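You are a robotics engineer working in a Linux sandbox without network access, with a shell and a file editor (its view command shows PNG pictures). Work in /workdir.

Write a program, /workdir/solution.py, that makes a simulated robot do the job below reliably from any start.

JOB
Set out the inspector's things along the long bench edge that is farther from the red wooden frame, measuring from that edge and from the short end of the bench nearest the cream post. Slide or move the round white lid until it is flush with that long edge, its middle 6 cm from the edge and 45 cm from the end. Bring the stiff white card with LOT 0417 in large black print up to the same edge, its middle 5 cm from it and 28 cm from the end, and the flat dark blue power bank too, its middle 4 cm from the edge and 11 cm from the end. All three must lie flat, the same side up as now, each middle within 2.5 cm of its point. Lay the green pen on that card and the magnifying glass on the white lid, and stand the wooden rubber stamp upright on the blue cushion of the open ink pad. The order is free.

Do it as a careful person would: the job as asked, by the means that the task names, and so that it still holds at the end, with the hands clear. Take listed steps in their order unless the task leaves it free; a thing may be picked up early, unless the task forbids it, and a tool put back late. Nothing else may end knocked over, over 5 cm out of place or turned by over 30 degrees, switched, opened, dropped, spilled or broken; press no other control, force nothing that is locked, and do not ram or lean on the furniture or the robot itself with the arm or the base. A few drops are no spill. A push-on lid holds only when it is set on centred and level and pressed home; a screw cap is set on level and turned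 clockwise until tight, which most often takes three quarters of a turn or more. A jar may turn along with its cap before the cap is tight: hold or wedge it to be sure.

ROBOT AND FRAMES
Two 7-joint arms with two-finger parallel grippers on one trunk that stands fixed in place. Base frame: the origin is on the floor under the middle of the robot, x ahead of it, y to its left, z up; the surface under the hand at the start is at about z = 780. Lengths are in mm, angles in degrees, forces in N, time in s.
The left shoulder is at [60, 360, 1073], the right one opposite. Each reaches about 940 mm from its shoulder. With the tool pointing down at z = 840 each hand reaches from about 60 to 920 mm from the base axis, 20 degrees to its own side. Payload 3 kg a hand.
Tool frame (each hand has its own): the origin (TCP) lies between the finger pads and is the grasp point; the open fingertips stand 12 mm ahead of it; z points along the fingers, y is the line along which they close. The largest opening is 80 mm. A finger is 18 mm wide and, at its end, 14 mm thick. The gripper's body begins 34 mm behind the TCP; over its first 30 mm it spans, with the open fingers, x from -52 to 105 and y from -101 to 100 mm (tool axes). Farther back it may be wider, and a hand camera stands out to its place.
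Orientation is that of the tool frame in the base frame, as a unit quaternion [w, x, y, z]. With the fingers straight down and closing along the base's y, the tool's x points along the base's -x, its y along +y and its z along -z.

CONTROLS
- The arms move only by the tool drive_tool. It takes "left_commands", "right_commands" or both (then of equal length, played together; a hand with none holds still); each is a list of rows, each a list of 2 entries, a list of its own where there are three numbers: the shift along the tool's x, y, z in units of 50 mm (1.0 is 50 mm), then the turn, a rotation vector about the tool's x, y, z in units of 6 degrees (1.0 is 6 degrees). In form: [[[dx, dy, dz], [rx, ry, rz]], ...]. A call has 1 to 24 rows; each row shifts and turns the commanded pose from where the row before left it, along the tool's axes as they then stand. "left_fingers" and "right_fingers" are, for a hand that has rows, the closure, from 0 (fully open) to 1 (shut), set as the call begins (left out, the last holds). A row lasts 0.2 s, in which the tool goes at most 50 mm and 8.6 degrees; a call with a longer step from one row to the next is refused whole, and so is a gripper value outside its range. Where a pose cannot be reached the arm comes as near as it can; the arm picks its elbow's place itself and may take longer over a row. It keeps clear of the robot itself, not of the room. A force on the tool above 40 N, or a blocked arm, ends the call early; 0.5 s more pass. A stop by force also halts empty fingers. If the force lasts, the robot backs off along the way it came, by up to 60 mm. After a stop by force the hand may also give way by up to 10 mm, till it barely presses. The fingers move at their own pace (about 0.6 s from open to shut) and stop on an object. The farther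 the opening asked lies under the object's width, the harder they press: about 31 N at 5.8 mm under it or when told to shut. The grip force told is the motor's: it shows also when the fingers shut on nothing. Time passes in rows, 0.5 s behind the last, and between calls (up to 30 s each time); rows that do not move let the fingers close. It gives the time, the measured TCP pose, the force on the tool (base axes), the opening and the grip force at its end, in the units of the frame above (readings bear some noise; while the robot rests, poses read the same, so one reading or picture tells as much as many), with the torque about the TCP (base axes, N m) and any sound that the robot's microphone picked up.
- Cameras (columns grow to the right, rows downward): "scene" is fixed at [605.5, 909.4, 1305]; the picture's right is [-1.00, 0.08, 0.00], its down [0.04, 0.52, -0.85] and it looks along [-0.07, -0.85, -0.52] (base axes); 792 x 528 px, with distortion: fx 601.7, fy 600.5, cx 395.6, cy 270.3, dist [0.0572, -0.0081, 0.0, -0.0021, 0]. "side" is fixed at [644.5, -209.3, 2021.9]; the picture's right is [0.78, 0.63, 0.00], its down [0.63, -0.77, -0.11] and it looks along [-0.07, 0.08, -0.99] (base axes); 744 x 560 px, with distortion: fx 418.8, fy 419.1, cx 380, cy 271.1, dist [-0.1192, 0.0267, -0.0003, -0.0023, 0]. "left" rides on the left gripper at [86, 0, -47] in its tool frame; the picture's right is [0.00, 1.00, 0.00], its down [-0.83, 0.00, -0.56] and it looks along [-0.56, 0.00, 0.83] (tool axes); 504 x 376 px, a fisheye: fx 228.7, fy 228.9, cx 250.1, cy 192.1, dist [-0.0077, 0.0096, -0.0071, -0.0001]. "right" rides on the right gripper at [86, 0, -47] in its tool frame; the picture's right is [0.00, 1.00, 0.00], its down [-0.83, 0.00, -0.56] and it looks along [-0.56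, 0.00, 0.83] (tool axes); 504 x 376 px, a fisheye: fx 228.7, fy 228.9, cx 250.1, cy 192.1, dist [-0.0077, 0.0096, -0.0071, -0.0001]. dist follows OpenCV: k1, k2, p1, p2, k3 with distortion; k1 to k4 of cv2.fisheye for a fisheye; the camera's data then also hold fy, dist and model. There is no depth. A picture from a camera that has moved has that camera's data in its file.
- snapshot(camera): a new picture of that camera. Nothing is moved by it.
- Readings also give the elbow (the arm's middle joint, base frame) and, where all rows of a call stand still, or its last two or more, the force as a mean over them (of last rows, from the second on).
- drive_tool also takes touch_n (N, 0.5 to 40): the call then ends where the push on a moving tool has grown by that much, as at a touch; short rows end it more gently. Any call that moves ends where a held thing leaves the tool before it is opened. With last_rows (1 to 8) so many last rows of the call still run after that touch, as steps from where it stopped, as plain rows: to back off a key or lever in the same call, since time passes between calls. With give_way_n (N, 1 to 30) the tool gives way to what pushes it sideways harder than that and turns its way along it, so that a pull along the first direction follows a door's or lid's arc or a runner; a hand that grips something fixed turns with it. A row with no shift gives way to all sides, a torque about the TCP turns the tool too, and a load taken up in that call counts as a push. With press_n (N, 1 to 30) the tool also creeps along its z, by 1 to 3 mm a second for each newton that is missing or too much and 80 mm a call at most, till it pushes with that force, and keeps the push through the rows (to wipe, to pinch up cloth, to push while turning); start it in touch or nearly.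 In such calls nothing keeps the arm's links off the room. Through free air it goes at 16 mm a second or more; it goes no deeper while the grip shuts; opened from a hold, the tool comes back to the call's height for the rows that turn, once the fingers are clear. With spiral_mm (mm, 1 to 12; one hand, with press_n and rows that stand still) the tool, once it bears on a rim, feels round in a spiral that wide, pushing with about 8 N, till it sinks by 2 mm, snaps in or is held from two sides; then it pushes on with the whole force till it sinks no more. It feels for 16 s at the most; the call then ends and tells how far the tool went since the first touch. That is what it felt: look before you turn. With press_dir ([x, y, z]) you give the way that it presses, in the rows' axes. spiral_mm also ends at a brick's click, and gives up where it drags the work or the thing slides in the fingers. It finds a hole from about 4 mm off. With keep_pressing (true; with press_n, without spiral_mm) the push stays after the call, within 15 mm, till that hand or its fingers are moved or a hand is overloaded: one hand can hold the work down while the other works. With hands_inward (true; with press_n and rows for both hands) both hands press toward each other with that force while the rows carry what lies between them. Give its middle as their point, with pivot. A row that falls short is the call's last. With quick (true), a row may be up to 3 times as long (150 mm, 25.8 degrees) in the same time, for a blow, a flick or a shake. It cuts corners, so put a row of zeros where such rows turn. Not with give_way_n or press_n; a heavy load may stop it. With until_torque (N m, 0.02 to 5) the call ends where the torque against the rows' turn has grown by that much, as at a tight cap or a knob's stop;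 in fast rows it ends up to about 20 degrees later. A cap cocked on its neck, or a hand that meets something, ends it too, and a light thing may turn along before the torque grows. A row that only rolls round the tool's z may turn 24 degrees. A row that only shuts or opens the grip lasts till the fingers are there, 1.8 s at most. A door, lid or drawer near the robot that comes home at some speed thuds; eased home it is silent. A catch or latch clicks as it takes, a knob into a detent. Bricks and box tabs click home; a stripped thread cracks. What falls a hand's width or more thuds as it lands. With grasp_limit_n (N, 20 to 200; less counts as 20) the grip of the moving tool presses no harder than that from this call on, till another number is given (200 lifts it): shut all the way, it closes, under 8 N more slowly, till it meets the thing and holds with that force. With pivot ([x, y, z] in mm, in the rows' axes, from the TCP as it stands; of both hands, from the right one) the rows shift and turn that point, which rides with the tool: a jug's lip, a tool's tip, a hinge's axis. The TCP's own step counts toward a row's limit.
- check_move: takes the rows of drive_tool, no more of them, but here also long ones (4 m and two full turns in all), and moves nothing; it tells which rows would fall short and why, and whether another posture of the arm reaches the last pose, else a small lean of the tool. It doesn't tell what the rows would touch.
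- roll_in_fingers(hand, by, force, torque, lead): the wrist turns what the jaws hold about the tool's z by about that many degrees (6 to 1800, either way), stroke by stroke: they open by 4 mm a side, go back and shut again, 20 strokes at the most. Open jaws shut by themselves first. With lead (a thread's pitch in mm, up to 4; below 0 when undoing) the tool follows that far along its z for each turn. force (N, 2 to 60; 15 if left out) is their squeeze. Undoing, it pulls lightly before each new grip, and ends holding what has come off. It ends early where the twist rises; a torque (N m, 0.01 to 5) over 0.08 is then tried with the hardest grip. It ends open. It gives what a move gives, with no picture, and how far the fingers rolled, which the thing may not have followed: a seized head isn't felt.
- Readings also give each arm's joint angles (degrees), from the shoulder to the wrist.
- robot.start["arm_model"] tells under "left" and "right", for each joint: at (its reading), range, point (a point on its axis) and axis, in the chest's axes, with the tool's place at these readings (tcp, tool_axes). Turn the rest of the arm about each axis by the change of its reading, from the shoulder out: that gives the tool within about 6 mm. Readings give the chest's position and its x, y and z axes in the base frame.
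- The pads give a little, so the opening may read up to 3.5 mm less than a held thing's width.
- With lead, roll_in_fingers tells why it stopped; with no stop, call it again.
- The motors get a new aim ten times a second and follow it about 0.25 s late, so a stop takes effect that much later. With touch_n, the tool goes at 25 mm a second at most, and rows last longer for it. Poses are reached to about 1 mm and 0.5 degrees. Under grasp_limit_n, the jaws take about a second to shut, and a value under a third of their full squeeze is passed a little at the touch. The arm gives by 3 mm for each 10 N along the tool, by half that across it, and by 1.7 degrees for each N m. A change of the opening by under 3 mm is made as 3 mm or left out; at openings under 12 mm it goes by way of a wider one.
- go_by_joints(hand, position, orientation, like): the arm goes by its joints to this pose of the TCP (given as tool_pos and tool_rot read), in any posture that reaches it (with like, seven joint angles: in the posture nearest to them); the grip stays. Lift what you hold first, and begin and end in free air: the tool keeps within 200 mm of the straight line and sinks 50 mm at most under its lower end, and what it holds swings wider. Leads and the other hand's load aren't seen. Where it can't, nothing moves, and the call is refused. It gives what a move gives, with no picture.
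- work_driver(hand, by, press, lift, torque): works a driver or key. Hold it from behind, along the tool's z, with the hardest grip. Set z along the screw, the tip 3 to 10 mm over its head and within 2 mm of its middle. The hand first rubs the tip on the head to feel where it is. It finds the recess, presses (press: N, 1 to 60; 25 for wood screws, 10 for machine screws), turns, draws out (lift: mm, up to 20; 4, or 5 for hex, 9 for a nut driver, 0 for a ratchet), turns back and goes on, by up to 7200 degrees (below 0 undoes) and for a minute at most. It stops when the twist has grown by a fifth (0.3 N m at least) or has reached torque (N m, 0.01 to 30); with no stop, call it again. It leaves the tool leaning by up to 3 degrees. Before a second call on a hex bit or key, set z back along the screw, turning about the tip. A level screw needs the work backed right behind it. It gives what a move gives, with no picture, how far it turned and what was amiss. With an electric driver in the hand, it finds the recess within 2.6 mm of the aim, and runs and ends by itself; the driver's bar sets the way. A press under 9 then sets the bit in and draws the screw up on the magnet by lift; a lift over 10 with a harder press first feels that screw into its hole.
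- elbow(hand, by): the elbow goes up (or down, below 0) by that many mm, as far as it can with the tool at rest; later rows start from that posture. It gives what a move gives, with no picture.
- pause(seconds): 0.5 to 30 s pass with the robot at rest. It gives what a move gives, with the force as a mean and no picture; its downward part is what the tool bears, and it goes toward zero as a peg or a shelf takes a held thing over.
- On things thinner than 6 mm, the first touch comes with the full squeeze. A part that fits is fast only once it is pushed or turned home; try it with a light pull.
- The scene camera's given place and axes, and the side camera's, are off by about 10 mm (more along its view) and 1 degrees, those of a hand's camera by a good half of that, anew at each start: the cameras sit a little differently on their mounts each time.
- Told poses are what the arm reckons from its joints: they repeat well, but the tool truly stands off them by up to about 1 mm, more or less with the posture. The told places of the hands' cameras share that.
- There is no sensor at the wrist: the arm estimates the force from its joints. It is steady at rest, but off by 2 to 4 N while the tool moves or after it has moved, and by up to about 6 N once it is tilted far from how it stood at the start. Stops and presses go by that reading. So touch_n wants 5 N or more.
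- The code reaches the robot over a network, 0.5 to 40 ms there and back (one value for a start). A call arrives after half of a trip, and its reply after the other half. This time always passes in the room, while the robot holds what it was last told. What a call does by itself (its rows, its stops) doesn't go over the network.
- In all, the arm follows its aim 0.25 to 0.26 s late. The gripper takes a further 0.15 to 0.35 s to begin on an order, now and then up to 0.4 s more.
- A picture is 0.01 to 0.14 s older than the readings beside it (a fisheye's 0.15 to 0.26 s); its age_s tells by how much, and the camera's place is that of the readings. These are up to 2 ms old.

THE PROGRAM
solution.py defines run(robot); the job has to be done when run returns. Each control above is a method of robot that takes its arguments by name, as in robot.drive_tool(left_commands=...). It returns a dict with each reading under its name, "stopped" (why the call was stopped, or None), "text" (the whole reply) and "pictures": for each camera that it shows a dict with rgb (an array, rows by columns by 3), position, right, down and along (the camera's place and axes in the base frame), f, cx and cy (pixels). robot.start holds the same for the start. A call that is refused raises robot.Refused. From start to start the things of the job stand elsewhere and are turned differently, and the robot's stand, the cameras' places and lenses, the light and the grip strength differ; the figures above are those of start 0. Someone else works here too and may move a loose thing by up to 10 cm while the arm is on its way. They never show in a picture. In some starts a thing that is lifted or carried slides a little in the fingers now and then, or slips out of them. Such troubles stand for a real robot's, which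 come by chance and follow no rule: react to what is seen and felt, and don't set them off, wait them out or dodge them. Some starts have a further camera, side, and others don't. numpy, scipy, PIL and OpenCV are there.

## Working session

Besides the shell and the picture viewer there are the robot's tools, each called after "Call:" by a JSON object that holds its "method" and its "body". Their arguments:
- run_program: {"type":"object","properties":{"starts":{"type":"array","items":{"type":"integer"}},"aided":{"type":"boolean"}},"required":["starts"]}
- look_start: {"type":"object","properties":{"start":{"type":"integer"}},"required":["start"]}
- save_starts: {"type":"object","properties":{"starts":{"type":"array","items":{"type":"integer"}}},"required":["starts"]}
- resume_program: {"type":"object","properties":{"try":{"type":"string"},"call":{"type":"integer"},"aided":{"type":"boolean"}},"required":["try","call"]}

Start 0 reads:
time: 0.0
left_tool_pos: [490.2, 317.4, 984.0]
left_tool_rot: [0.0, 0.001, 1.0, 0.0]
left_force: [0.0, 0.0, 0.0]
left_moment: [0.0, 0.0, 0.0]
left_finger_gap: 80.0
left_grip_force: 0.1
left_joint angles: [2.0, -12.6, 3.8, 146.8, 1.1, 45.9, 4.8]
left_elbow: [71.1, 354.1, 1398.7]
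right_tool_pos: [570.5, -203.3, 988.7]
right_tool_rot: [0.0, 0.0, 1.0, 0.0]
right_force: [0.0, 0.0, 0.0]
right_moment: [0.0, 0.0, 0.0]
right_finger_gap: 80.0
right_grip_force: 0.0
right_joint angles: [12.4, 3.4, 4.7, 127.3, -0.3, 49.2, 17.3]
right_elbow: [157.0, -332.0, 1384.0]
chest position: [0.0, -0.0, 1073.2]
chest axes: [[1.0, 0.0, 0.0], [0.0, 1.0, 0.0], [0.0, 0.0, 1.0]]
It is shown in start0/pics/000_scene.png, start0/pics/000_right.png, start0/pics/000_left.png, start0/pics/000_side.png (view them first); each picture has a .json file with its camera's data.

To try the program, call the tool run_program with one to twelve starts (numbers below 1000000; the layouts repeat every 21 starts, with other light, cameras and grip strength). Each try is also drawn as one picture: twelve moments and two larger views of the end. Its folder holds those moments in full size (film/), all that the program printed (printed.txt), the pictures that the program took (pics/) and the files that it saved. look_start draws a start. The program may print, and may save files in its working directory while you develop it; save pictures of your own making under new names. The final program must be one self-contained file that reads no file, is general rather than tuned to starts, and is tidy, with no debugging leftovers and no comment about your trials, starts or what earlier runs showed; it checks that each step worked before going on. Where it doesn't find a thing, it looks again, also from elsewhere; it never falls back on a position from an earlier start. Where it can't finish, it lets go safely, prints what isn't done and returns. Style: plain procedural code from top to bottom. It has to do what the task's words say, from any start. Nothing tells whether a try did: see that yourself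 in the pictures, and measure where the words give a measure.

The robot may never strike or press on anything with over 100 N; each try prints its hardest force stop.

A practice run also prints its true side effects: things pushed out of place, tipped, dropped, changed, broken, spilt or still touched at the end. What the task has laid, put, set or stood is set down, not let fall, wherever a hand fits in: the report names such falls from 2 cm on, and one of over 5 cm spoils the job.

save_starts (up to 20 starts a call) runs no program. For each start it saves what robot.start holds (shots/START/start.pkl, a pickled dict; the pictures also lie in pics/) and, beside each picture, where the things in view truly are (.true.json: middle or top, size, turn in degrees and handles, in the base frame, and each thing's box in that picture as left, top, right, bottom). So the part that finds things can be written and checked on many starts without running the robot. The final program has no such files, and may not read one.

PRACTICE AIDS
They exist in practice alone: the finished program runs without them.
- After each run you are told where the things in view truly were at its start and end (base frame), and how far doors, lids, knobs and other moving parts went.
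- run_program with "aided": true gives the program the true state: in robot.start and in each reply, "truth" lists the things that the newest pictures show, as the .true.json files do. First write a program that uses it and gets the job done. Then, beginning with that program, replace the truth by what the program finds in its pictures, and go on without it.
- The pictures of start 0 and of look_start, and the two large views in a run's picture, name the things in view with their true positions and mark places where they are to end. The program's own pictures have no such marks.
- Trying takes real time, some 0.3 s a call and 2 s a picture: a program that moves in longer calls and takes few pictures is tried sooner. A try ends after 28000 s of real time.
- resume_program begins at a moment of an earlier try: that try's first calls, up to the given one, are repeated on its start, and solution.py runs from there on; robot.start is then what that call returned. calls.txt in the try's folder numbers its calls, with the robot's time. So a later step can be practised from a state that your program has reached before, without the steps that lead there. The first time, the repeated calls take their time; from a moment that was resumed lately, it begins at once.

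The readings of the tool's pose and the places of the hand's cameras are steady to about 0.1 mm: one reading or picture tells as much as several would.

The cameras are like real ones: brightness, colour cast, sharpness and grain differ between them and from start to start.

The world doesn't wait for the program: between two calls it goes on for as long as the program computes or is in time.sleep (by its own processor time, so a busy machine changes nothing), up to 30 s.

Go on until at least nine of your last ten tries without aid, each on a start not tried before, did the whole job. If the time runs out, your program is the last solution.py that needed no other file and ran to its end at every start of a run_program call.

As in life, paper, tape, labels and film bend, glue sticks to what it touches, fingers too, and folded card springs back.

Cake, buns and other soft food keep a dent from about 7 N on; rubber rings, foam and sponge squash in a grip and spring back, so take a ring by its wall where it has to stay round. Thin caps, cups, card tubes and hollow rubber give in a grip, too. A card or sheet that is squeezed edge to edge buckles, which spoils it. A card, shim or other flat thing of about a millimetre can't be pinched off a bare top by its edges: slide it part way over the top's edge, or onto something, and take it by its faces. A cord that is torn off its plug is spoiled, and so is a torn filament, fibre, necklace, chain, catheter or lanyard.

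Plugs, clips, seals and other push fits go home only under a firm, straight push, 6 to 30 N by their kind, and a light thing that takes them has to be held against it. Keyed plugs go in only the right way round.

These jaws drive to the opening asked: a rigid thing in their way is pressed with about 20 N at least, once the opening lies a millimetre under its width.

```bash
cd /workdir; ls -laR . | head -50; cat start0/pics/*.json; nproc; free -g; python3 -c "import cv2, scipy, numpy; print(cv2.__version__, scipy.__version__, numpy.__version__)"; pip list 2>/dev/null
```

```text
.:
total 16
drwxr-xr-x  4 agent agent 4096 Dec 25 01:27 .
drwxr-xr-x 22 root  root  4096 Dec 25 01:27 ..
drwxr-xr-x  2 agent agent 4096 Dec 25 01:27 pics
drwxr-xr-x  3 agent agent 4096 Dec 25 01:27 start0

./pics:
total 8
drwxr-xr-x 2 agent agent 4096 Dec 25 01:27 .
drwxr-xr-x 4 agent agent 4096 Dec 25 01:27 ..

./start0:
total 12
drwxr-xr-x 3 agent agent 4096 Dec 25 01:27 .
drwxr-xr-x 4 agent agent 4096 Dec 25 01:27 ..
drwxr-xr-x 2 agent agent 4096 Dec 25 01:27 pics

./start0/pics:
total 1728
drwxr-xr-x 2 agent agent   4096 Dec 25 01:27 .
drwxr-xr-x 3 agent agent   4096 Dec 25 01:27 ..
-rw-r--r-- 1 agent agent    268 Jan  1  1970 000_left.json
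-rw-r--r-- 1 agent agent 286068 Jan  1  1970 000_left.png
-rw-r--r-- 1 agent agent    272 Jan  1  1970 000_right.json
-rw-r--r-- 1 agent agent 260165 Jan  1  1970 000_right.png
-rw-r--r-- 1 agent agent    272 Jan  1  1970 000_scene.json
-rw-r--r-- 1 agent agent 621346 Jan  1  1970 000_scene.png
-rw-r--r-- 1 agent agent    275 Jan  1  1970 000_side.json
-rw-r--r-- 1 agent agent 570042 Jan  1  1970 000_side.png
{"position": [403.9, 317.0, 1030.9], "right": [0.0013, 1.0, 0.0009], "down": [0.8272, -0.0016, 0.5619], "along": [0.5619, 0.0, -0.8272], "f": 228.7, "cx": 250.1, "cy": 192.1, "fy": 228.9, "dist": [-0.0077, 0.0096, -0.0071, -0.0001], "model": "fisheye", "age_s": 0.209}{"position": [484.4, -203.1, 1036.2], "right": [0.0001, 1.0, 0.0012], "down": [0.8266, -0.0008, 0.5629], "along": [0.5629, 0.0009, -0.8266], "f": 228.7, "cx": 250.1, "cy": 192.1, "fy": 228.9, "dist": [-0.0077, 0.0096, -0.0071, -0.0001], "model": "fisheye", "age_s": 0.193}{"position": [605.5, 909.4, 1305.0], "right": [-0.9967, 0.0814, 0.0], "down": [0.0424, 0.5199, -0.8532], "along": [-0.0694, -0.8503, -0.5216], "f": 601.7, "cx": 395.6, "cy": 270.3, "fy": 600.5, "dist": [0.0572, -0.0081, 0.0, -0.0021, 0], "model": "radial", "age_s": 0.044}{"position": [644.5, -209.3, 2021.9], "right": [0.7756, 0.6312, 0.0], "down": [0.6274, -0.771, -0.1088], "along": [-0.0687, 0.0844, -0.9941], "f": 418.8, "cx": 380.0, "cy": 271.1, "fy": 419.1, "dist": [-0.1192, 0.0267, -0.0003, -0.0023, 0], "model": "radial", "age_s": 0.025}2
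               total        used        free      shared  buff/cache   available
Mem:               3           0           3           0           0           3
Swap:              0           0           0
4.12.0 1.16.1 2.3.5
```

View /workdir/start0/pics/000_scene.png

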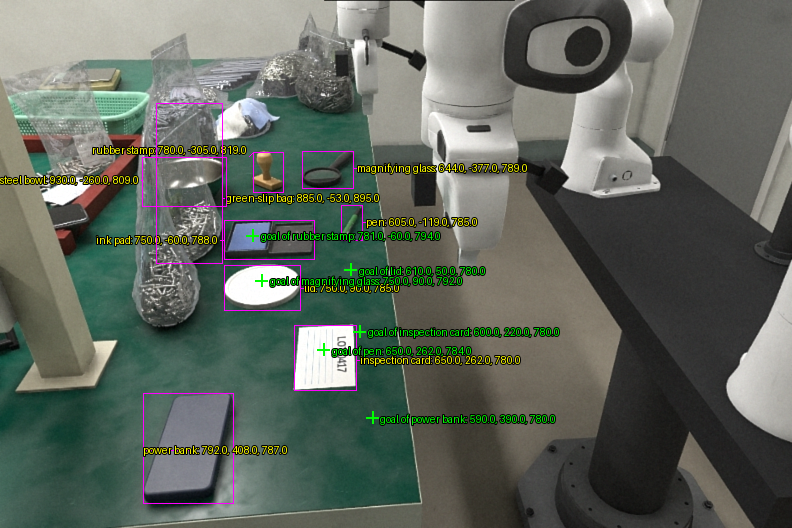

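View /workdir/start0/pics/000_side.png

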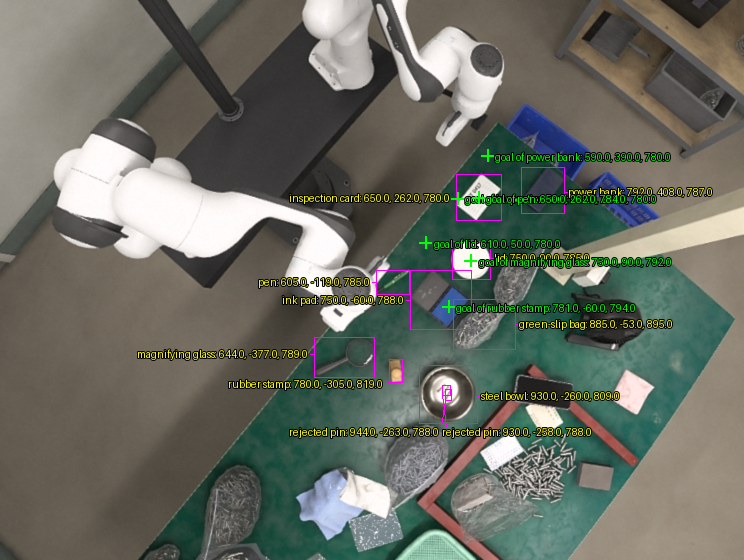

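View /workdir/start0/pics/000_left.png

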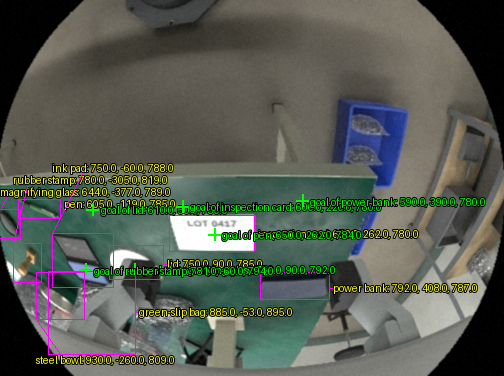

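View /workdir/start0/pics/000_right.png

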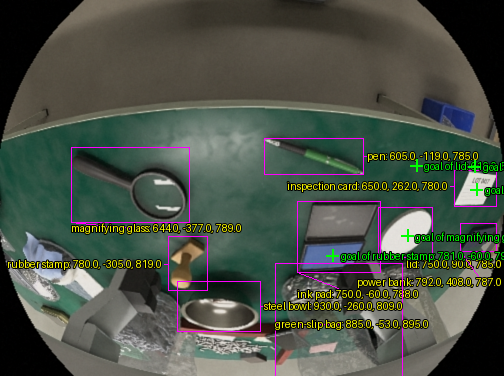

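Call:
{"method": "save_starts", "body": {"starts": [0,1,2,3,4,5,6,7,8,9,10,11,12,13,14,15,16,17,18,19]}}

```text
shots/0: start.pkl, pics/000_scene.true.json, pics/000_right.true.json, pics/000_left.true.json, pics/000_side.true.json
shots/1: start.pkl, pics/000_scene.true.json, pics/000_right.true.json, pics/000_left.true.json, pics/000_side.true.json
shots/2: start.pkl, pics/000_scene.true.json, pics/000_right.true.json, pics/000_left.true.json, pics/000_side.true.json
shots/3: start.pkl, pics/000_scene.true.json, pics/000_right.true.json, pics/000_left.true.json, pics/000_side.true.json
shots/4: start.pkl, pics/000_scene.true.json, pics/000_right.true.json, pics/000_left.true.json, pics/000_side.true.json
shots/5: start.pkl, pics/000_scene.true.json, pics/000_right.true.json, pics/000_left.true.json, pics/000_side.true.json
shots/6: start.pkl, pics/000_scene.true.json, pics/000_right.true.json, pics/000_left.true.json, pics/000_side.true.json
shots/7: start.pkl, pics/000_scene.true.json, pics/000_right.true.json, pics/000_left.true.json, pics/000_side.true.json
shots/8: start.pkl, pics/000_scene.true.json, pics/000_right.true.json, pics/000_left.true.json, pics/000_side.true.json
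shots/9: start.pkl, pics/000_scene.true.json, pics/000_right.true.json, pics/000_left.true.json, pics/000_side.true.json
shots/10: start.pkl, pics/000_scene.true.json, pics/000_right.true.json, pics/000_left.true.json, pics/000_side.true.json
shots/11: start.pkl, pics/000_scene.true.json, pics/000_right.true.json, pics/000_left.true.json, pics/000_side.true.json
shots/12: start.pkl, pics/000_scene.true.json, pics/000_right.true.json, pics/000_left.true.json, pics/000_side.true.json
shots/13: start.pkl, pics/000_scene.true.json, pics/000_right.true.json, pics/000_left.true.json, pics/000_side.true.json
shots/14: start.pkl, pics/000_scene.true.json, pics/000_right.true.json, pics/000_left.true.json, pics/000_side.true.json
shots/15: start.pkl, pics/000_scene.true.json, pics/000_right.true.json, pics/000_left.true.json, pics/000_side.true.json
shots/16: start.pkl, pics/000_scene.true.json, pics/000_right.true.json, pics/000_left.true.json, pics/000_side.true.json
shots/17: start.pkl, pics/000_scene.true.json, pics/000_right.true.json, pics/000_left.true.json, pics/000_side.true.json
shots/18: start.pkl, pics/000_scene.true.json, pics/000_right.true.json, pics/000_left.true.json, pics/000_side.true.json
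shots/19: start.pkl, pics/000_scene.true.json, pics/000_right.true.json, pics/000_left.true.json, pics/000_side.true.json
```

```bash
cd /workdir; ls -R shots/0 shots/1; cat shots/0/pics/000_scene.true.json; echo; cat shots/0/pics/000_side.true.json; python3 -c "
import pickle
d=pickle.load(open('shots/0/start.pkl','rb'))
for k,v in d.items():
    if k=='pictures':
        for c,p in v.items(): print(c,{a:(b if a!='rgb' else b.shape) for a,b in p.items()})
    else: print(k,':',v)
"
```

```text
shots/0:
pics
start.pkl

shots/0/pics:
000_left.json
000_left.png
000_left.true.json
000_right.json
000_right.png
000_right.true.json
000_scene.json
000_scene.png
000_scene.true.json
000_side.json
000_side.png
000_side.true.json

shots/1:
pics
start.pkl

shots/1/pics:
000_left.json
000_left.png
000_left.true.json
000_right.json
000_right.png
000_right.true.json
000_scene.json
000_scene.png
000_scene.true.json
000_side.json
000_side.png
000_side.true.json
{"time_s": 0.0, "things": [{"name": "lid", "centre": [750.0, 90.0, 785.0], "size": [116.0, 116.0, 10.0], "yaw": 90.0, "tilt": 0, "foot_top_z": [780.0, 789.0], "box": [224, 265, 300, 310]}, {"name": "bare bench strip", "top": [680.0, -120.0, 780.0], "size": [1180.0, 250.0], "yaw": 90.0}, {"name": "inspection card", "centre": [650.0, 262.0, 780.0], "size": [127.0, 76.0, 1.0], "yaw": 90.0, "tilt": 0, "foot_top_z": [780.0, 781.0], "box": [294, 325, 356, 390]}, {"name": "power bank", "centre": [792.0, 408.0, 787.0], "size": [140.0, 68.0, 15.0], "yaw": 90.0, "tilt": 0, "foot_top_z": [780.0, 795.0], "box": [143, 393, 233, 503]}, {"name": "pen", "centre": [605.0, -119.0, 785.0], "size": [142.0, 12.0, 10.0], "yaw": -107.0, "tilt": 0, "foot_top_z": [780.0, 790.0], "box": [341, 205, 362, 240]}, {"name": "magnifying glass", "centre": [644.0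, -377.0, 789.0], "size": [190.0, 83.0, 18.0], "yaw": 65.0, "tilt": 0, "foot_top_z": [780.0, 798.0], "handles": [[623.0, -420.0, 789.0]], "box": [302, 151, 353, 188]}, {"name": "rubber stamp", "centre": [780.0, -305.0, 819.0], "size": [62.0, 31.0, 78.0], "yaw": -44.0, "tilt": 0, "foot_top_z": [780.0, 858.0], "handles": [[780.0, -305.0, 841.0]], "box": [253, 152, 283, 192]}, {"name": "ink pad", "top": [786.0, -60.0, 794.0], "size": [96.0, 58.0], "yaw": 90.0}, {"name": "ink pad", "centre": [750.0, -60.0, 788.0], "size": [110.0, 144.0, 16.0], "yaw": 90.0, "tilt": 0, "foot_top_z": [780.0, 796.0], "box": [224, 220, 314, 259]}, {"name": "green-slip bag", "centre": [885.0, -53.0, 895.0], "size": [164.0, 86.0, 230.0], "yaw": 90.0, "tilt": 0, "foot_top_z": [780.0, 1010.0], "box": [156, 103, 222, 263]}, {"name": "steel bowl", "centre": [930.0, -260.0, 809.0], "size": [158.0, 154.0, 58.0], "yaw": 90.0, "tilt": 0, "foot_top_z": [780.0, 838.0], "box": [142, 157, 226, 206]}, {"name": "rejected pin", "centre": [930.0, -258.0, 788.0], "size": [32.0, 11.0, 11.0], "yaw": -85.0, "tilt": 4, "foot_top_z": [782.0, 795.0]}, {"name": "rejected pin", "centre": [944.0, -263.0, 788.0], "size": [32.0, 11.0, 11.0], "yaw": 98.0, "tilt": 4, "foot_top_z": [782.0, 795.0]}]}
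{"time_s": 0.0, "things": [{"name": "lid", "centre": [750.0, 90.0, 785.0], "size": [116.0, 116.0, 10.0], "yaw": 90.0, "tilt": 0, "foot_top_z": [780.0, 789.0], "box": [452, 241, 490, 279]}, {"name": "bare bench strip", "top": [680.0, -120.0, 780.0], "size": [1180.0, 250.0], "yaw": 90.0}, {"name": "inspection card", "centre": [650.0, 262.0, 780.0], "size": [127.0, 76.0, 1.0], "yaw": 90.0, "tilt": 0, "foot_top_z": [780.0, 781.0], "box": [456, 174, 501, 220]}, {"name": "power bank", "centre": [792.0, 408.0, 787.0], "size": [140.0, 68.0, 15.0], "yaw": 90.0, "tilt": 0, "foot_top_z": [780.0, 795.0], "box": [521, 167, 564, 213]}, {"name": "pen", "centre": [605.0, -119.0, 785.0], "size": [142.0, 12.0, 10.0], "yaw": -107.0, "tilt": 0, "foot_top_z": [780.0, 790.0], "box": [376, 270, 409, 294]}, {"name": "magnifying glass", "centre": [644.0, -377.0, 789.0], "size": [190.0, 83.0, 18.0], "yaw": 65.0, "tilt": 0, "foot_top_z": [780.0, 798.0], "handles": [[623.0, -420.0, 789.0]], "box": [314, 337, 374, 377]}, {"name": "rubber stamp", "centre": [780.0, -305.0, 819.0], "size": [62.0, 31.0, 78.0], "yaw": -44.0, "tilt": 0, "foot_top_z": [780.0, 858.0], "handles": [[780.0, -305.0, 841.0]], "box": [389, 359, 402, 382]}, {"name": "ink pad", "top": [786.0, -60.0, 794.0], "size": [96.0, 58.0], "yaw": 90.0}, {"name": "ink pad", "centre": [750.0, -60.0, 788.0], "size": [110.0, 144.0, 16.0], "yaw": 90.0, "tilt": 0, "foot_top_z": [780.0, 796.0], "box": [410, 270, 471, 329]}, {"name": "green-slip bag", "centre": [885.0, -53.0, 895.0], "size": [164.0, 86.0, 230.0], "yaw": 90.0, "tilt": 0, "foot_top_z": [780.0, 1010.0], "box": [453, 299, 515, 349]}, {"name": "steel bowl", "centre": [930.0, -260.0, 809.0], "size": [158.0, 154.0, 58.0], "yaw": 90.0, "tilt": 0, "foot_top_z": [780.0, 838.0], "box": [419, 365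, 477, 423]}, {"name": "rejected pin", "centre": [930.0, -258.0, 788.0], "size": [32.0, 11.0, 11.0], "yaw": -85.0, "tilt": 4, "foot_top_z": [782.0, 795.0], "box": [442, 385, 450, 395]}, {"name": "rejected pin", "centre": [944.0, -263.0, 788.0], "size": [32.0, 11.0, 11.0], "yaw": 98.0, "tilt": 4, "foot_top_z": [782.0, 795.0], "box": [445, 389, 451, 400]}]}stopped : None
text : time: 0.0
left_tool_pos: [490.2, 317.4, 984.0]
left_tool_rot: [0.0, 0.001, 1.0, 0.0]
left_force: [0.0, 0.0, 0.0]
left_moment: [0.0, 0.0, 0.0]
left_finger_gap: 80.0
left_grip_force: 0.1
left_joint angles: [2.0, -12.6, 3.8, 146.8, 1.1, 45.9, 4.8]
left_elbow: [71.1, 354.1, 1398.7]
right_tool_pos: [570.5, -203.3, 988.7]
right_tool_rot: [0.0, 0.0, 1.0, 0.0]
right_force: [0.0, 0.0, 0.0]
right_moment: [0.0, 0.0, 0.0]
right_finger_gap: 80.0
right_grip_force: 0.0
right_joint angles: [12.4, 3.4, 4.7, 127.3, -0.3, 49.2, 17.3]
right_elbow: [157.0, -332.0, 1384.0]
chest position: [0.0, -0.0, 1073.2]
chest axes: [[1.0, 0.0, 0.0], [0.0, 1.0, 0.0], [0.0, 0.0, 1.0]]
time : 0.0
left_tool_pos : [490.2, 317.4, 984.0]
left_tool_rot : [0.0, 0.001, 1.0, 0.0]
left_force : [0.0, 0.0, 0.0]
left_moment : [0.0, 0.0, 0.0]
left_finger_gap : 80.0
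left_grip_force : 0.1
left_joint angles : [2.0, -12.6, 3.8, 146.8, 1.1, 45.9, 4.8]
left_elbow : [71.1, 354.1, 1398.7]
right_tool_pos : [570.5, -203.3, 988.7]
right_tool_rot : [0.0, 0.0, 1.0, 0.0]
right_force : [0.0, 0.0, 0.0]
right_moment : [0.0, 0.0, 0.0]
right_finger_gap : 80.0
right_grip_force : 0.0
right_joint angles : [12.4, 3.4, 4.7, 127.3, -0.3, 49.2, 17.3]
right_elbow : [157.0, -332.0, 1384.0]
chest position : [0.0, -0.0, 1073.2]
chest axes : [[1.0, 0.0, 0.0], [0.0, 1.0, 0.0], [0.0, 0.0, 1.0]]
scene {'position': array([ 605.5,  909.4, 1305. ]), 'right': array([-0.9967,  0.0814,  0.    ]), 'down': array([ 0.0424,  0.5199, -0.8532]), 'along': array([-0.0694, -0.8503, -0.5216]), 'f': 601.7, 'cx': 395.6, 'cy': 270.3, 'fy': 600.5, 'dist': array([ 0.0572, -0.0081,  0.    , -0.0021,  0.    ]), 'model': 'radial', 'age_s': 0.044, 'rgb': (528, 792, 3)}
right {'position': array([ 484.4, -203.1, 1036.2]), 'right': array([1.0e-04, 1.0e+00, 1.2e-03]), 'down': array([ 8.266e-01, -8.000e-04,  5.629e-01]), 'along': array([ 0.5629,  0.0009, -0.8266]), 'f': 228.7, 'cx': 250.1, 'cy': 192.1, 'fy': 228.9, 'dist': array([-0.0077,  0.0096, -0.0071, -0.0001]), 'model': 'fisheye', 'age_s': 0.193, 'rgb': (376, 504, 3)}
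left {'position': array([ 403.9,  317. , 1030.9]), 'right': array([1.3e-03, 1.0e+00, 9.0e-04]), 'down': array([ 0.8272, -0.0016,  0.5619]), 'along': array([ 0.5619,  0.    , -0.8272]), 'f': 228.7, 'cx': 250.1, 'cy': 192.1, 'fy': 228.9, 'dist': array([-0.0077,  0.0096, -0.0071, -0.0001]), 'model': 'fisheye', 'age_s': 0.209, 'rgb': (376, 504, 3)}
side {'position': array([ 644.5, -209.3, 2021.9]), 'right': array([0.7756, 0.6312, 0.    ]), 'down': array([ 0.6274, -0.771 , -0.1088]), 'along': array([-0.0687,  0.0844, -0.9941]), 'f': 418.8, 'cx': 380.0, 'cy': 271.1, 'fy': 419.1, 'dist': array([-0.1192,  0.0267, -0.0003, -0.0023,  0.    ]), 'model': 'radial', 'age_s': 0.025, 'rgb': (560, 744, 3)}
arm_model : {'left': {'at': [1.95, -12.64, 3.76, 146.78, 1.12, 45.86, 4.77], 'range': [[-164.0, 164.0], [-99.0, 99.0], [-164.0, 164.0], [6.0, 174.0], [-164.0, 164.0], [-33.0, 179.0], [-209.0, 119.0]], 'point': [[60.0, 360.0, 0.0], [60.0, 360.0, 0.0], [-9.1, 362.4, 308.3], [71.0, 354.2, 326.4], [402.6, 324.6, 118.0], [402.6, 324.6, 118.0], [490.3, 317.2, 11.0]], 'axis': [[0.0, 0.0, -1.0], [0.0341, 0.9994, 0.0], [0.2187, -0.0075, -0.9758], [0.098, 0.9951, 0.0143], [-0.7149, 0.0603, 0.6966], [0.0845, 0.9964, 0.0004], [0.0003, -0.0004, 1.0]], 'slides': [False, False, False, False, False, False, False], 'tcp': [490.2, 317.2, -89.0], 'tool_axes': [[-1.0, 0.0013, 0.0003], [0.0013, 1.0, 0.0004], [-0.0003, 0.0004, -1.0]]}, 'right': {'at': [12.38, 3.4, 4.72, 127.35, -0.34, 49.21, 17.3], 'range': [[-164.0, 164.0], [-99.0, 99.0], [-164.0, 164.0], [6.0, 174.0], [-164.0, 164.0], [-33.0, 179.0], [-209.0, 119.0]], 'point': [[60.0, -360.0, 0.0], [60.0, -360.0, 0.0], [78.3, -356.0, 315.4], [157.0, -331.8, 310.6], [486.3, -229.6, 122.5], [486.3, -229.6, 122.5], [570.4, -203.3, 15.6]], 'axis': [[0.0, 0.0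, 1.0], [-0.2143, 0.9768, 0.0], [0.058, 0.0127, 0.9982], [-0.2939, 0.9558, 0.0049], [0.7233, 0.2257, -0.6526], [-0.2975, 0.9547, 0.0004], [0.0008, 0.0007, -1.0]], 'slides': [False, False, False, False, False, False, False], 'tcp': [570.5, -203.2, -84.4], 'tool_axes': [[-1.0, -0.0002, -0.0008], [-0.0002, 1.0, 0.0007], [0.0008, 0.0007, -1.0]]}}
```

Call:
{"method": "save_starts", "body": {"starts": [20,21,22,23,24,25,26,27,28,29,30,31,32,33,34,35,36,37,38,39]}}

```text
shots/20: start.pkl, pics/000_scene.true.json, pics/000_right.true.json, pics/000_left.true.json, pics/000_side.true.json
shots/21: start.pkl, pics/000_scene.true.json, pics/000_right.true.json, pics/000_left.true.json, pics/000_side.true.json
shots/22: start.pkl, pics/000_scene.true.json, pics/000_right.true.json, pics/000_left.true.json, pics/000_side.true.json
shots/23: start.pkl, pics/000_scene.true.json, pics/000_right.true.json, pics/000_left.true.json, pics/000_side.true.json
shots/24: start.pkl, pics/000_scene.true.json, pics/000_right.true.json, pics/000_left.true.json, pics/000_side.true.json
shots/25: start.pkl, pics/000_scene.true.json, pics/000_right.true.json, pics/000_left.true.json, pics/000_side.true.json
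shots/26: start.pkl, pics/000_scene.true.json, pics/000_right.true.json, pics/000_left.true.json, pics/000_side.true.json
shots/27: start.pkl, pics/000_scene.true.json, pics/000_right.true.json, pics/000_left.true.json, pics/000_side.true.json
shots/28: start.pkl, pics/000_scene.true.json, pics/000_right.true.json, pics/000_left.true.json, pics/000_side.true.json
shots/29: start.pkl, pics/000_scene.true.json, pics/000_right.true.json, pics/000_left.true.json, pics/000_side.true.json
shots/30: start.pkl, pics/000_scene.true.json, pics/000_right.true.json, pics/000_left.true.json, pics/000_side.true.json
shots/31: start.pkl, pics/000_scene.true.json, pics/000_right.true.json, pics/000_left.true.json, pics/000_side.true.json
shots/32: start.pkl, pics/000_scene.true.json, pics/000_right.true.json, pics/000_left.true.json, pics/000_side.true.json
shots/33: start.pkl, pics/000_scene.true.json, pics/000_right.true.json, pics/000_left.true.json, pics/000_side.true.json
shots/34: start.pkl, pics/000_scene.true.json, pics/000_right.true.json, pics/000_left.true.json, pics/000_side.true.json
shots/35: start.pkl, pics/000_scene.true.json, pics/000_right.true.json, pics/000_left.true.json, pics/000_side.true.json
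shots/36: start.pkl, pics/000_scene.true.json, pics/000_right.true.json, pics/000_left.true.json, pics/000_side.true.json
shots/37: start.pkl, pics/000_scene.true.json, pics/000_right.true.json, pics/000_left.true.json, pics/000_side.true.json
shots/38: start.pkl, pics/000_scene.true.json, pics/000_right.true.json, pics/000_left.true.json, pics/000_side.true.json
shots/39: start.pkl, pics/000_scene.true.json, pics/000_right.true.json, pics/000_left.true.json, pics/000_side.true.json
```

```bash
cd /workdir; cat > summ.py <<'E'
import pickle,json,glob,sys,os
import numpy as np
for s in range(int(sys.argv[1]),int(sys.argv[2])):
    d=pickle.load(open(f'shots/{s}/start.pkl','rb'))
    T={}
    for f in glob.glob(f'shots/{s}/pics/*.true.json'):
        for t in json.load(open(f))['things']:
            T[t['name']+('_top' if 'top' in t else '')]=t
    print('---',s,list(d['pictures']),'L',d['left_tool_pos'],'R',d['right_tool_pos'],d['chest position'], 'scene',d['pictures']['scene']['position'])
    print('   '+' | '.join(f"{k[:9]} {[int(x) for x in t.get('centre',t.get('top'))]} {int(t['yaw'])}" for k,t in sorted(T.items()) if 'pin' not in k))
E
python3 summ.py 0 23
```

```text
--- 0 ['scene', 'right', 'left', 'side'] L [490.2, 317.4, 984.0] R [570.5, -203.3, 988.7] [0.0, -0.0, 1073.2] scene [ 605.5  909.4 1305. ]
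   bare benc [680, -120, 780] 90 | green-sli [885, -53, 895] 90 | ink pad [750, -60, 788] 90 | ink pad_t [786, -60, 794] 90 | inspectio [650, 262, 780] 90 | lid [750, 90, 785] 90 | magnifyin [644, -377, 789] 65 | pen [605, -119, 785] -107 | power ban [792, 408, 787] 90 | rubber st [780, -305, 819] -44 | steel bow [930, -260, 809] 90
--- 1 ['scene', 'right', 'left', 'side'] L [482.3, 309.5, 991.7] R [626.3, -192.1, 1042.7] [0.1, -0.1, 1073.0] scene [  685.3 -1131.2  1112.8]
   bare benc [430, -120, 780] 90 | blue-slip [635, 112, 910] 90 | green-sli [635, -52, 895] 90 | ink pad [509, -106, 788] 170 | ink pad_t [515, -70, 794] 170 | inspectio [406, 334, 780] 90 | lid [500, 90, 785] 90 | magnifyin [373, -472, 789] -158 | pen [363, -109, 785] 60 | power ban [531, 325, 787] 90 | rubber st [495, -321, 819] -148 | steel bow [680, -260, 809] 90
--- 2 ['scene', 'right', 'left', 'side'] L [454.1, 272.0, 1085.0] R [605.2, -208.1, 1045.2] [0.2, 0.1, 1072.9] scene [ 270.2  894.7 1194.9]
   bare benc [680, -120, 780] 90 | green-sli [885, -52, 895] 90 | ink pad [750, -60, 788] 90 | ink pad_t [786, -60, 794] 90 | inspectio [579, 317, 780] 90 | lid [750, 90, 785] 90 | magnifyin [661, -404, 789] 19 | pen [701, -177, 785] -21 | power ban [666, 329, 787] 90 | rubber st [754, -266, 819] 179 | steel bow [930, -260, 809] 90
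--- 3 ['scene', 'right', 'left', 'side'] L [612.8, 215.1, 1049.6] R [606.4, -328.1, 1083.2] [-0.0, 0.1, 1072.9] scene [ 326.6  859.6 1177.2]
   bare benc [530, -170, 780] 90 | black des [894, 205, 915] 90 | blue-slip [735, 62, 910] 90 | green-sli [735, -102, 895] 90 | ink pad_t [636, -110, 794] 90 | inspectio [627, 320, 780] 90 | lid [600, 40, 785] 90 | magnifyin [580, -529, 789] 148 | pen [555, -263, 785] 109 | power ban [542, 341, 787] 90 | rubber st [490, -299, 819] -83 | steel bow [780, -310, 809] 90
--- 4 ['scene', 'right', 'left', 'side'] L [541.2, 283.7, 1005.4] R [620.3, -207.0, 1073.9] [0.1, -0.2, 1073.1] scene [ 431.   940.1 1117.4]
   bare benc [580, -120, 780] 90 | blue-slip [785, 112, 910] 90 | green-sli [785, -52, 895] 90 | ink pad [652, -99, 788] -7 | ink pad_t [648, -135, 794] -7 | inspectio [677, 227, 780] 90 | lid [650, 90, 785] 90 | magnifyin [603, -470, 789] 90 | pen [521, -114, 785] 115 | power ban [708, 375, 787] 90 | rubber st [680, -246, 819] 126 | steel bow [830, -260, 809] 90
--- 5 ['scene', 'right', 'left', 'side'] L [609.4, 313.0, 1025.1] R [587.7, -246.3, 1001.4] [-0.2, -0.1, 1072.8] scene [  144.  -1125.2  1370.8]
   bare benc [480, -170, 780] 90 | black des [844, 205, 915] 90 | blue-slip [685, 61, 910] 90 | green-sli [685, -103, 895] 90 | ink pad [550, -110, 788] 90 | ink pad_t [586, -110, 794] 90 | inspectio [448, 325, 780] 90 | lid [550, 40, 785] 90 | magnifyin [453, -388, 789] 132 | pen [418, -210, 785] -177 | power ban [526, 385, 787] 90 | rubber st [607, -299, 819] -107 | steel bow [730, -310, 809] 90
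--- 6 ['scene', 'right', 'left', 'side'] L [588.3, 285.2, 1071.0] R [553.0, -195.7, 1075.4] [0.2, -0.1, 1073.0] scene [ 204.1  923.5 1137.4]
   bare benc [530, -120, 780] 90 | black des [894, 255, 915] 90 | blue-slip [735, 111, 910] 90 | green-sli [735, -53, 895] 90 | ink pad [600, -60, 788] 90 | ink pad_t [636, -60, 794] 90 | inspectio [633, 357, 780] 90 | lid [600, 90, 785] 90 | magnifyin [483, -372, 789] 143 | pen [474, -121, 785] 73 | power ban [518, 398, 787] 90 | rubber st [585, -185, 819] -19 | steel bow [780, -260, 809] 90
--- 7 ['scene', 'right', 'left', 'side'] L [524.6, 245.4, 1016.8] R [595.3, -106.2, 1008.2] [-0.1, 0.0, 1072.8] scene [ 178.5  929.2 1127.5]
   bare benc [480, -120, 780] 90 | black des [844, 255, 915] 90 | blue-slip [685, 111, 910] 90 | green-sli [685, -53, 895] 90 | ink pad [535, -57, 788] 177 | ink pad_t [537, -21, 794] 177 | inspectio [427, 337, 780] 90 | lid [550, 90, 785] 90 | magnifyin [435, -369, 789] -124 | pen [402, -103, 785] -139 | power ban [574, 307, 787] 90 | rubber st [565, -235, 819] -79 | steel bow [730, -260, 809] 90
--- 8 ['scene', 'right', 'left', 'side'] L [459.3, 264.7, 1027.8] R [619.9, -120.4, 1065.8] [0.3, 0.2, 1073.1] scene [ 647.5  954.6 1219.6]
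   bare benc [530, -70, 780] 90 | blue-slip [735, 162, 910] 90 | green-sli [735, -2, 895] 90 | ink pad [600, -10, 788] 90 | ink pad_t [636, -10, 794] 90 | inspectio [474, 415, 780] 90 | lid [600, 140, 785] 90 | magnifyin [592, -349, 789] -123 | pen [455, -174, 785] 165 | power ban [618, 319, 787] 90 | rubber st [610, -166, 819] -174 | steel bow [780, -210, 809] 90
--- 9 ['scene', 'right', 'left', 'side'] L [489.4, 245.0, 1039.8] R [635.0, -183.8, 1075.4] [0.2, 0.2, 1072.9] scene [  -9.8  806.7 1332.1]
   bare benc [480, -120, 780] 90 | blue-slip [685, 112, 910] 90 | green-sli [685, -52, 895] 90 | ink pad [510, -82, 788] -5 | ink pad_t [507, -118, 794] -5 | inspectio [424, 320, 780] 90 | lid [550, 90, 785] 90 | magnifyin [435, -508, 789] -51 | pen [390, -130, 785] 90 | power ban [607, 310, 787] 90 | rubber st [581, -333, 819] 26 | steel bow [730, -260, 809] 90
--- 10 ['scene', 'right', 'left', 'side'] L [476.1, 277.8, 1024.0] R [491.2, -208.6, 1008.3] [-0.1, -0.0, 1072.9] scene [  37.5  795.3 1347.4]
   bare benc [480, -170, 780] 90 | black des [844, 205, 915] 90 | blue-slip [685, 61, 910] 90 | green-sli [685, -103, 895] 90 | ink pad [550, -110, 788] 90 | ink pad_t [586, -110, 794] 90 | inspectio [431, 376, 780] 90 | lid [550, 40, 785] 90 | magnifyin [551, -474, 789] -162 | pen [418, -203, 785] 8 | power ban [564, 389, 787] 90 | rubber st [604, -238, 819] 116 | steel bow [730, -310, 809] 90
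--- 11 ['scene', 'right', 'left', 'side'] L [552.0, 418.4, 1035.5] R [593.0, -120.6, 980.7] [0.0, -0.0, 1073.0] scene [ 112.1  907.1 1282.7]
   bare benc [480, -120, 780] 90 | black des [844, 255, 915] 90 | blue-slip [685, 112, 910] 90 | green-sli [685, -52, 895] 90 | ink pad [526, -45, 788] -94 | ink pad_t [490, -42, 794] -94 | inspectio [408, 389, 780] 90 | lid [550, 90, 785] 90 | magnifyin [466, -241, 789] -92 | pen [363, -121, 785] -89 | power ban [540, 429, 787] 90 | rubber st [615, -347, 819] -81 | steel bow [730, -260, 809] 90
--- 12 ['scene', 'right', 'left', 'side'] L [491.6, 316.5, 1027.9] R [481.4, -61.5, 1024.6] [-0.2, -0.1, 1073.0] scene [ 369.8  995.4 1135.1]
   bare benc [530, -70, 780] 90 | blue-slip [735, 161, 910] 90 | green-sli [735, -3, 895] 90 | ink pad [581, -12, 788] 101 | ink pad_t [617, -5, 794] 101 | inspectio [480, 402, 780] 90 | lid [600, 140, 785] 90 | magnifyin [534, -397, 789] 43 | pen [440, -80, 785] 90 | power ban [641, 378, 787] 90 | rubber st [590, -123, 819] 25 | steel bow [780, -210, 809] 90
--- 13 ['scene', 'right', 'left', 'side'] L [600.0, 306.3, 1036.8] R [502.3, -197.9, 990.8] [-0.2, -0.1, 1073.0] scene [ 132.6 1224.8 1368.1]
   bare benc [480, -120, 780] 90 | black des [844, 255, 915] 90 | blue-slip [685, 112, 910] 90 | green-sli [685, -52, 895] 90 | ink pad [569, -142, 788] -176 | ink pad_t [567, -106, 794] -176 | inspectio [421, 315, 780] 90 | lid [550, 90, 785] 90 | magnifyin [432, -342, 789] 3 | pen [408, -111, 785] 77 | power ban [574, 254, 787] 90 | rubber st [568, -356, 819] -107 | steel bow [730, -260, 809] 90
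--- 14 ['scene', 'right', 'left', 'side'] L [428.6, 284.9, 1054.7] R [555.9, -194.2, 992.7] [-0.1, 0.1, 1073.1] scene [  367.1 -1149.2  1276.9]
   bare benc [480, -120, 780] 90 | blue-slip [685, 112, 910] 90 | green-sli [685, -52, 895] 90 | ink pad [516, -110, 788] -117 | ink pad_t [484, -93, 794] -117 | inspectio [432, 288, 780] 90 | lid [550, 90, 785] 90 | magnifyin [439, -364, 789] -82 | pen [359, -223, 785] -90 | power ban [602, 365, 787] 90 | rubber st [578, -248, 819] 109 | steel bow [730, -260, 809] 90
--- 15 ['scene', 'right', 'left', 'side'] L [563.8, 349.9, 1066.7] R [523.4, -124.6, 1083.2] [-0.1, -0.1, 1073.0] scene [ 394.1  932.5 1093.4]
   bare benc [680, -120, 780] 90 | blue-slip [885, 112, 910] 90 | green-sli [885, -52, 895] 90 | ink pad [743, -106, 788] 25 | ink pad_t [758, -139, 794] 25 | inspectio [660, 348, 780] 90 | lid [750, 90, 785] 90 | magnifyin [636, -359, 789] -78 | pen [601, -142, 785] -126 | power ban [788, 382, 787] 90 | rubber st [799, -297, 819] -175
--- 16 ['scene', 'right', 'left', 'side'] L [612.4, 335.4, 1076.1] R [636.8, -137.9, 1023.4] [-0.0, 0.2, 1072.9] scene [ 105.4  852.8 1203. ]
   bare benc [530, -120, 780] 90 | black des [894, 255, 915] 90 | blue-slip [735, 112, 910] 90 | green-sli [735, -52, 895] 90 | ink pad [600, -60, 788] 90 | ink pad_t [636, -60, 794] 90 | inspectio [661, 356, 780] 90 | lid [600, 90, 785] 90 | magnifyin [530, -529, 789] 138 | pen [501, -173, 785] -12 | power ban [525, 405, 787] 90 | rubber st [494, -289, 819] 39 | steel bow [780, -260, 809] 90
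--- 17 ['scene', 'right', 'left', 'side'] L [553.4, 339.2, 1066.6] R [650.5, -181.6, 1066.0] [-0.0, -0.0, 1072.8] scene [  836.9 -1056.5  1250.3]
   bare benc [480, -120, 780] 90 | black des [844, 255, 915] 90 | blue-slip [685, 112, 910] 90 | green-sli [685, -52, 895] 90 | ink pad [550, -60, 788] 90 | ink pad_t [586, -60, 794] 90 | inspectio [398, 294, 780] 90 | lid [550, 90, 785] 90 | magnifyin [525, -318, 789] 7 | pen [390, -130, 785] 90 | power ban [542, 333, 787] 90 | rubber st [609, -212, 819] -55 | steel bow [730, -260, 809] 90
--- 18 ['scene', 'right', 'left', 'side'] L [459.2, 306.2, 1013.0] R [561.4, -142.6, 990.9] [0.1, 0.1, 1073.0] scene [ 700.2  840.6 1331. ]
   bare benc [480, -120, 780] 90 | blue-slip [685, 111, 910] 90 | green-sli [685, -53, 895] 90 | ink pad [550, -60, 788] 90 | ink pad_t [586, -60, 794] 90 | inspectio [407, 376, 780] 90 | lid [550, 90, 785] 90 | magnifyin [530, -302, 789] -174 | pen [417, -160, 785] -158 | power ban [556, 233, 787] 90 | rubber st [420, -59, 819] 170 | steel bow [730, -260, 809] 90
--- 19 ['scene', 'right', 'left', 'side'] L [535.9, 234.2, 1080.7] R [608.5, -263.8, 1005.6] [-0.0, -0.1, 1072.9] scene [  22.2 -954.3 1333.2]
   bare benc [680, -120, 780] 90 | blue-slip [885, 112, 910] 90 | green-sli [885, -52, 895] 90 | ink pad [750, -60, 788] 90 | ink pad_t [786, -60, 794] 90 | inspectio [610, 325, 780] 90 | lid [750, 90, 785] 90 | magnifyin [635, -382, 789] 145 | pen [747, -162, 785] 12 | power ban [777, 252, 787] 90 | rubber st [630, -136, 819] 94 | steel bow [930, -260, 809] 90
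--- 20 ['scene', 'right', 'left', 'side'] L [598.4, 325.0, 1059.9] R [556.9, -205.1, 1030.2] [-0.2, -0.1, 1073.0] scene [  -13.6 -1065.1  1133.6]
   bare benc [530, -120, 780] 90 | black des [894, 255, 915] 90 | blue-slip [735, 112, 910] 90 | green-sli [735, -52, 895] 90 | ink pad [584, -70, 788] -164 | ink pad_t [574, -35, 794] -164 | inspectio [536, 226, 780] 90 | lid [600, 90, 785] 90 | magnifyin [559, -400, 789] -22 | pen [509, -230, 785] -134 | power ban [582, 432, 787] 90 | rubber st [620, -214, 819] -133 | steel bow [780, -260, 809] 90
--- 21 ['scene', 'right', 'left', 'side'] L [451.7, 291.7, 1036.6] R [588.0, -189.0, 1018.2] [-0.0, 0.1, 1073.0] scene [ 383.8  927.  1180.1]
   bare benc [680, -120, 780] 90 | blue-slip [885, 111, 910] 90 | green-sli [885, -53, 895] 90 | ink pad [750, -60, 788] 90 | ink pad_t [786, -60, 794] 90 | inspectio [650, 262, 780] 90 | lid [750, 90, 785] 90 | magnifyin [644, -377, 789] 65 | pen [605, -119, 785] -107 | power ban [792, 408, 787] 90 | rubber st [780, -305, 819] -44 | steel bow [930, -260, 809] 90
--- 22 ['scene', 'right', 'left', 'side'] L [552.9, 327.0, 998.6] R [526.6, -183.3, 1020.8] [0.0, 0.0, 1072.9] scene [ 198.1  934.9 1142.8]Traceback (most recent call last):
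  File "/workdir/summ.py", line 10, in <module>
    print('   '+' | '.join(f"{k[:9]} {[int(x) for x in t.get('centre',t.get('top'))]} {int(t['yaw'])}" for k,t in sorted(T.items()) if 'pin' not in k))
                ~~~~~~~~~~^^^^^^^^^^^^^^^^^^^^^^^^^^^^^^^^^^^^^^^^^^^^^^^^^^^^^^^^^^^^^^^^^^^^^^^^^^^^^^^^^^^^^^^^^^^^^^^^^^^^^^^^^^^^^^^^^^^^^^^^^^^^
  File "/workdir/summ.py", line 10, in <genexpr>
    print('   '+' | '.join(f"{k[:9]} {[int(x) for x in t.get('centre',t.get('top'))]} {int(t['yaw'])}" for k,t in sorted(T.items()) if 'pin' not in k))
                                                                                           ~^^^^^^^
KeyError: 'yaw'
```

```bash
cd /workdir; cat > mont.py <<'E'
import cv2,sys,numpy as np,os
def mont(files,cols,out,scale=1.0,labels=None):
    ims=[cv2.imread(f) if isinstance(f,str) else f for f in files]
    ims=[cv2.resize(i,None,fx=scale,fy=scale,interpolation=cv2.INTER_AREA if scale<1 else cv2.INTER_CUBIC) for i in ims]
    h=max(i.shape[0] for i in ims);w=max(i.shape[1] for i in ims)
    rows=(len(ims)+cols-1)//cols
    M=np.zeros((rows*h,cols*w,3),np.uint8)
    for k,i in enumerate(ims):
        M[k//cols*h:k//cols*h+i.shape[0],k%cols*w:k%cols*w+i.shape[1]]=i
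        if labels: cv2.putText(M,str(labels[k]),(k%cols*w+4,k//cols*h+16),0,0.55,(0,255,255),2)
    cv2.imwrite(out,M)
if __name__=='__main__':
    cam=sys.argv[1];ss=list(map(int,sys.argv[4:]))
    ss=[s for s in ss if os.path.exists(f'shots/{s}/pics/000_{cam}.png')]
    mont([f'shots/{s}/pics/000_{cam}.png' for s in ss],int(sys.argv[2]),'m.png',float(sys.argv[3]),ss)
E
python3 mont.py scene 3 0.8 1 2 3 4 5 6 7 8 9; cp m.png m1.png; python3 mont.py side 3 0.85 1 2 3 4 5 6; cp m.png m2.png; python3 mont.py right 4 1 1 2 3 4 5 6 7 8 9 10 11 12; cp m.png m3.png
for s in $(seq 0 39); do ls shots/$s/pics | grep -c png; done | tr '\n' ' '; cat shots/22/pics/000_scene.true.json
```

```text
4 4 4 4 4 4 4 4 4 4 4 4 4 4 4 4 4 4 4 4 4 4 4 4 4 4 4 4 4 4 4 4 4 4 4 4 4 4 4 4 {"time_s": 0.0, "things": [{"name": "lid", "centre": [500.0, 90.0, 785.0], "size": [116.0, 116.0, 10.0], "yaw": 90.0, "tilt": 0, "foot_top_z": [780.0, 789.0], "box": [274, 276, 355, 312]}, {"name": "bare bench strip", "top": [430.0, -120.0, 780.0], "size": [1180.0, 250.0], "yaw": 90.0}, {"name": "inspection card", "centre": [406.0, 334.0, 780.0], "size": [127.0, 76.0, 1.0], "yaw": 90.0, "tilt": 0, "foot_top_z": [780.0, 781.0], "box": [270, 357, 376, 425]}, {"name": "power bank", "centre": [531.0, 325.0, 787.0], "size": [140.0, 68.0, 15.0], "yaw": 90.0, "tilt": 0, "foot_top_z": [780.0, 795.0], "box": [161, 333, 271, 407]}, {"name": "pen", "centre": [363.0, -109.0, 785.0], "size": [142.0, 12.0, 10.0], "yaw": 60.0, "tilt": 0, "foot_top_z": [780.0, 790.0], "box": [404, 244, 459, 266]}, {"name": "magnifying glass", "centre": [373.0, -472.0, 789.0], "size": [190.0, 83.0, 18.0], "yaw": -158.0, "tilt": 1, "foot_top_z": [779.0, 799.0], "handles": [[417.0, -454.0, 789.0]], "box": [410, 192, 498, 207]}, {"name": "rubber stamp",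 "centre": [495.0, -321.0, 819.0], "size": [62.0, 31.0, 78.0], "yaw": -148.0, "tilt": 0, "foot_top_z": [780.0, 858.0], "handles": [[495.0, -321.0, 841.0]], "box": [366, 181, 400, 223]}, {"name": "ink pad", "top": [515.0, -70.0, 794.0], "size": [96.0, 58.0], "yaw": 170.0}, {"name": "green-slip bag", "centre": [635.0, -52.0, 895.0], "size": [164.0, 86.0, 230.0], "yaw": 90.0, "tilt": 0, "foot_top_z": [780.0, 1010.0], "box": [228, 113, 300, 269]}, {"name": "ink pad", "centre": [509.0, -106.0, 788.0], "size": [110.0, 144.0, 16.0], "yaw": 170.0, "tilt": 0, "foot_top_z": [780.0, 796.0], "box": [297, 233, 391, 269]}, {"name": "blue-slip bag", "centre": [635.0, 112.0, 910.0], "size": [157.0, 90.0, 260.0], "yaw": 90.0, "tilt": 0, "foot_top_z": [780.0, 1040.0], "box": [180, 131, 253, 313]}, {"name": "steel bowl", "centre": [680.0, -260.0, 809.0], "size": [158.0, 154.0, 58.0], "yaw": 90.0, "tilt": 0, "foot_top_z": [780.0, 838.0], "box": [239, 185, 323, 226]}, {"name": "rejected pin", "centre": [666.0, -260.0, 788.0], "size": [32.0, 11.0, 11.0], "yaw": 84.0, "tilt": 4, "foot_top_z": [782.0, 795.0]}, {"name": "rejected pin", "centre": [680.0, -258.0, 788.0], "size": [32.0, 11.0, 11.0], "yaw": -85.0, "tilt": 4, "foot_top_z": [782.0, 795.0]}, {"name": "rejected pin", "centre": [694.0, -263.0, 788.0], "size": [32.0, 11.0, 11.0], "yaw": 98.0, "tilt": 4, "foot_top_z": [782.0, 795.0]}, {"name": "black desk fan cord", "centre": [825.0, 253.0, 813.0], "corners": [[805.0, 254.0, 878.0], [882.0, 253.0, 788.0], [882.0, 253.0, 788.0], [804.0, 263.0, 814.0]], "top_z": 885.0, "box": [-14, 273, 37, 325]}]}
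```

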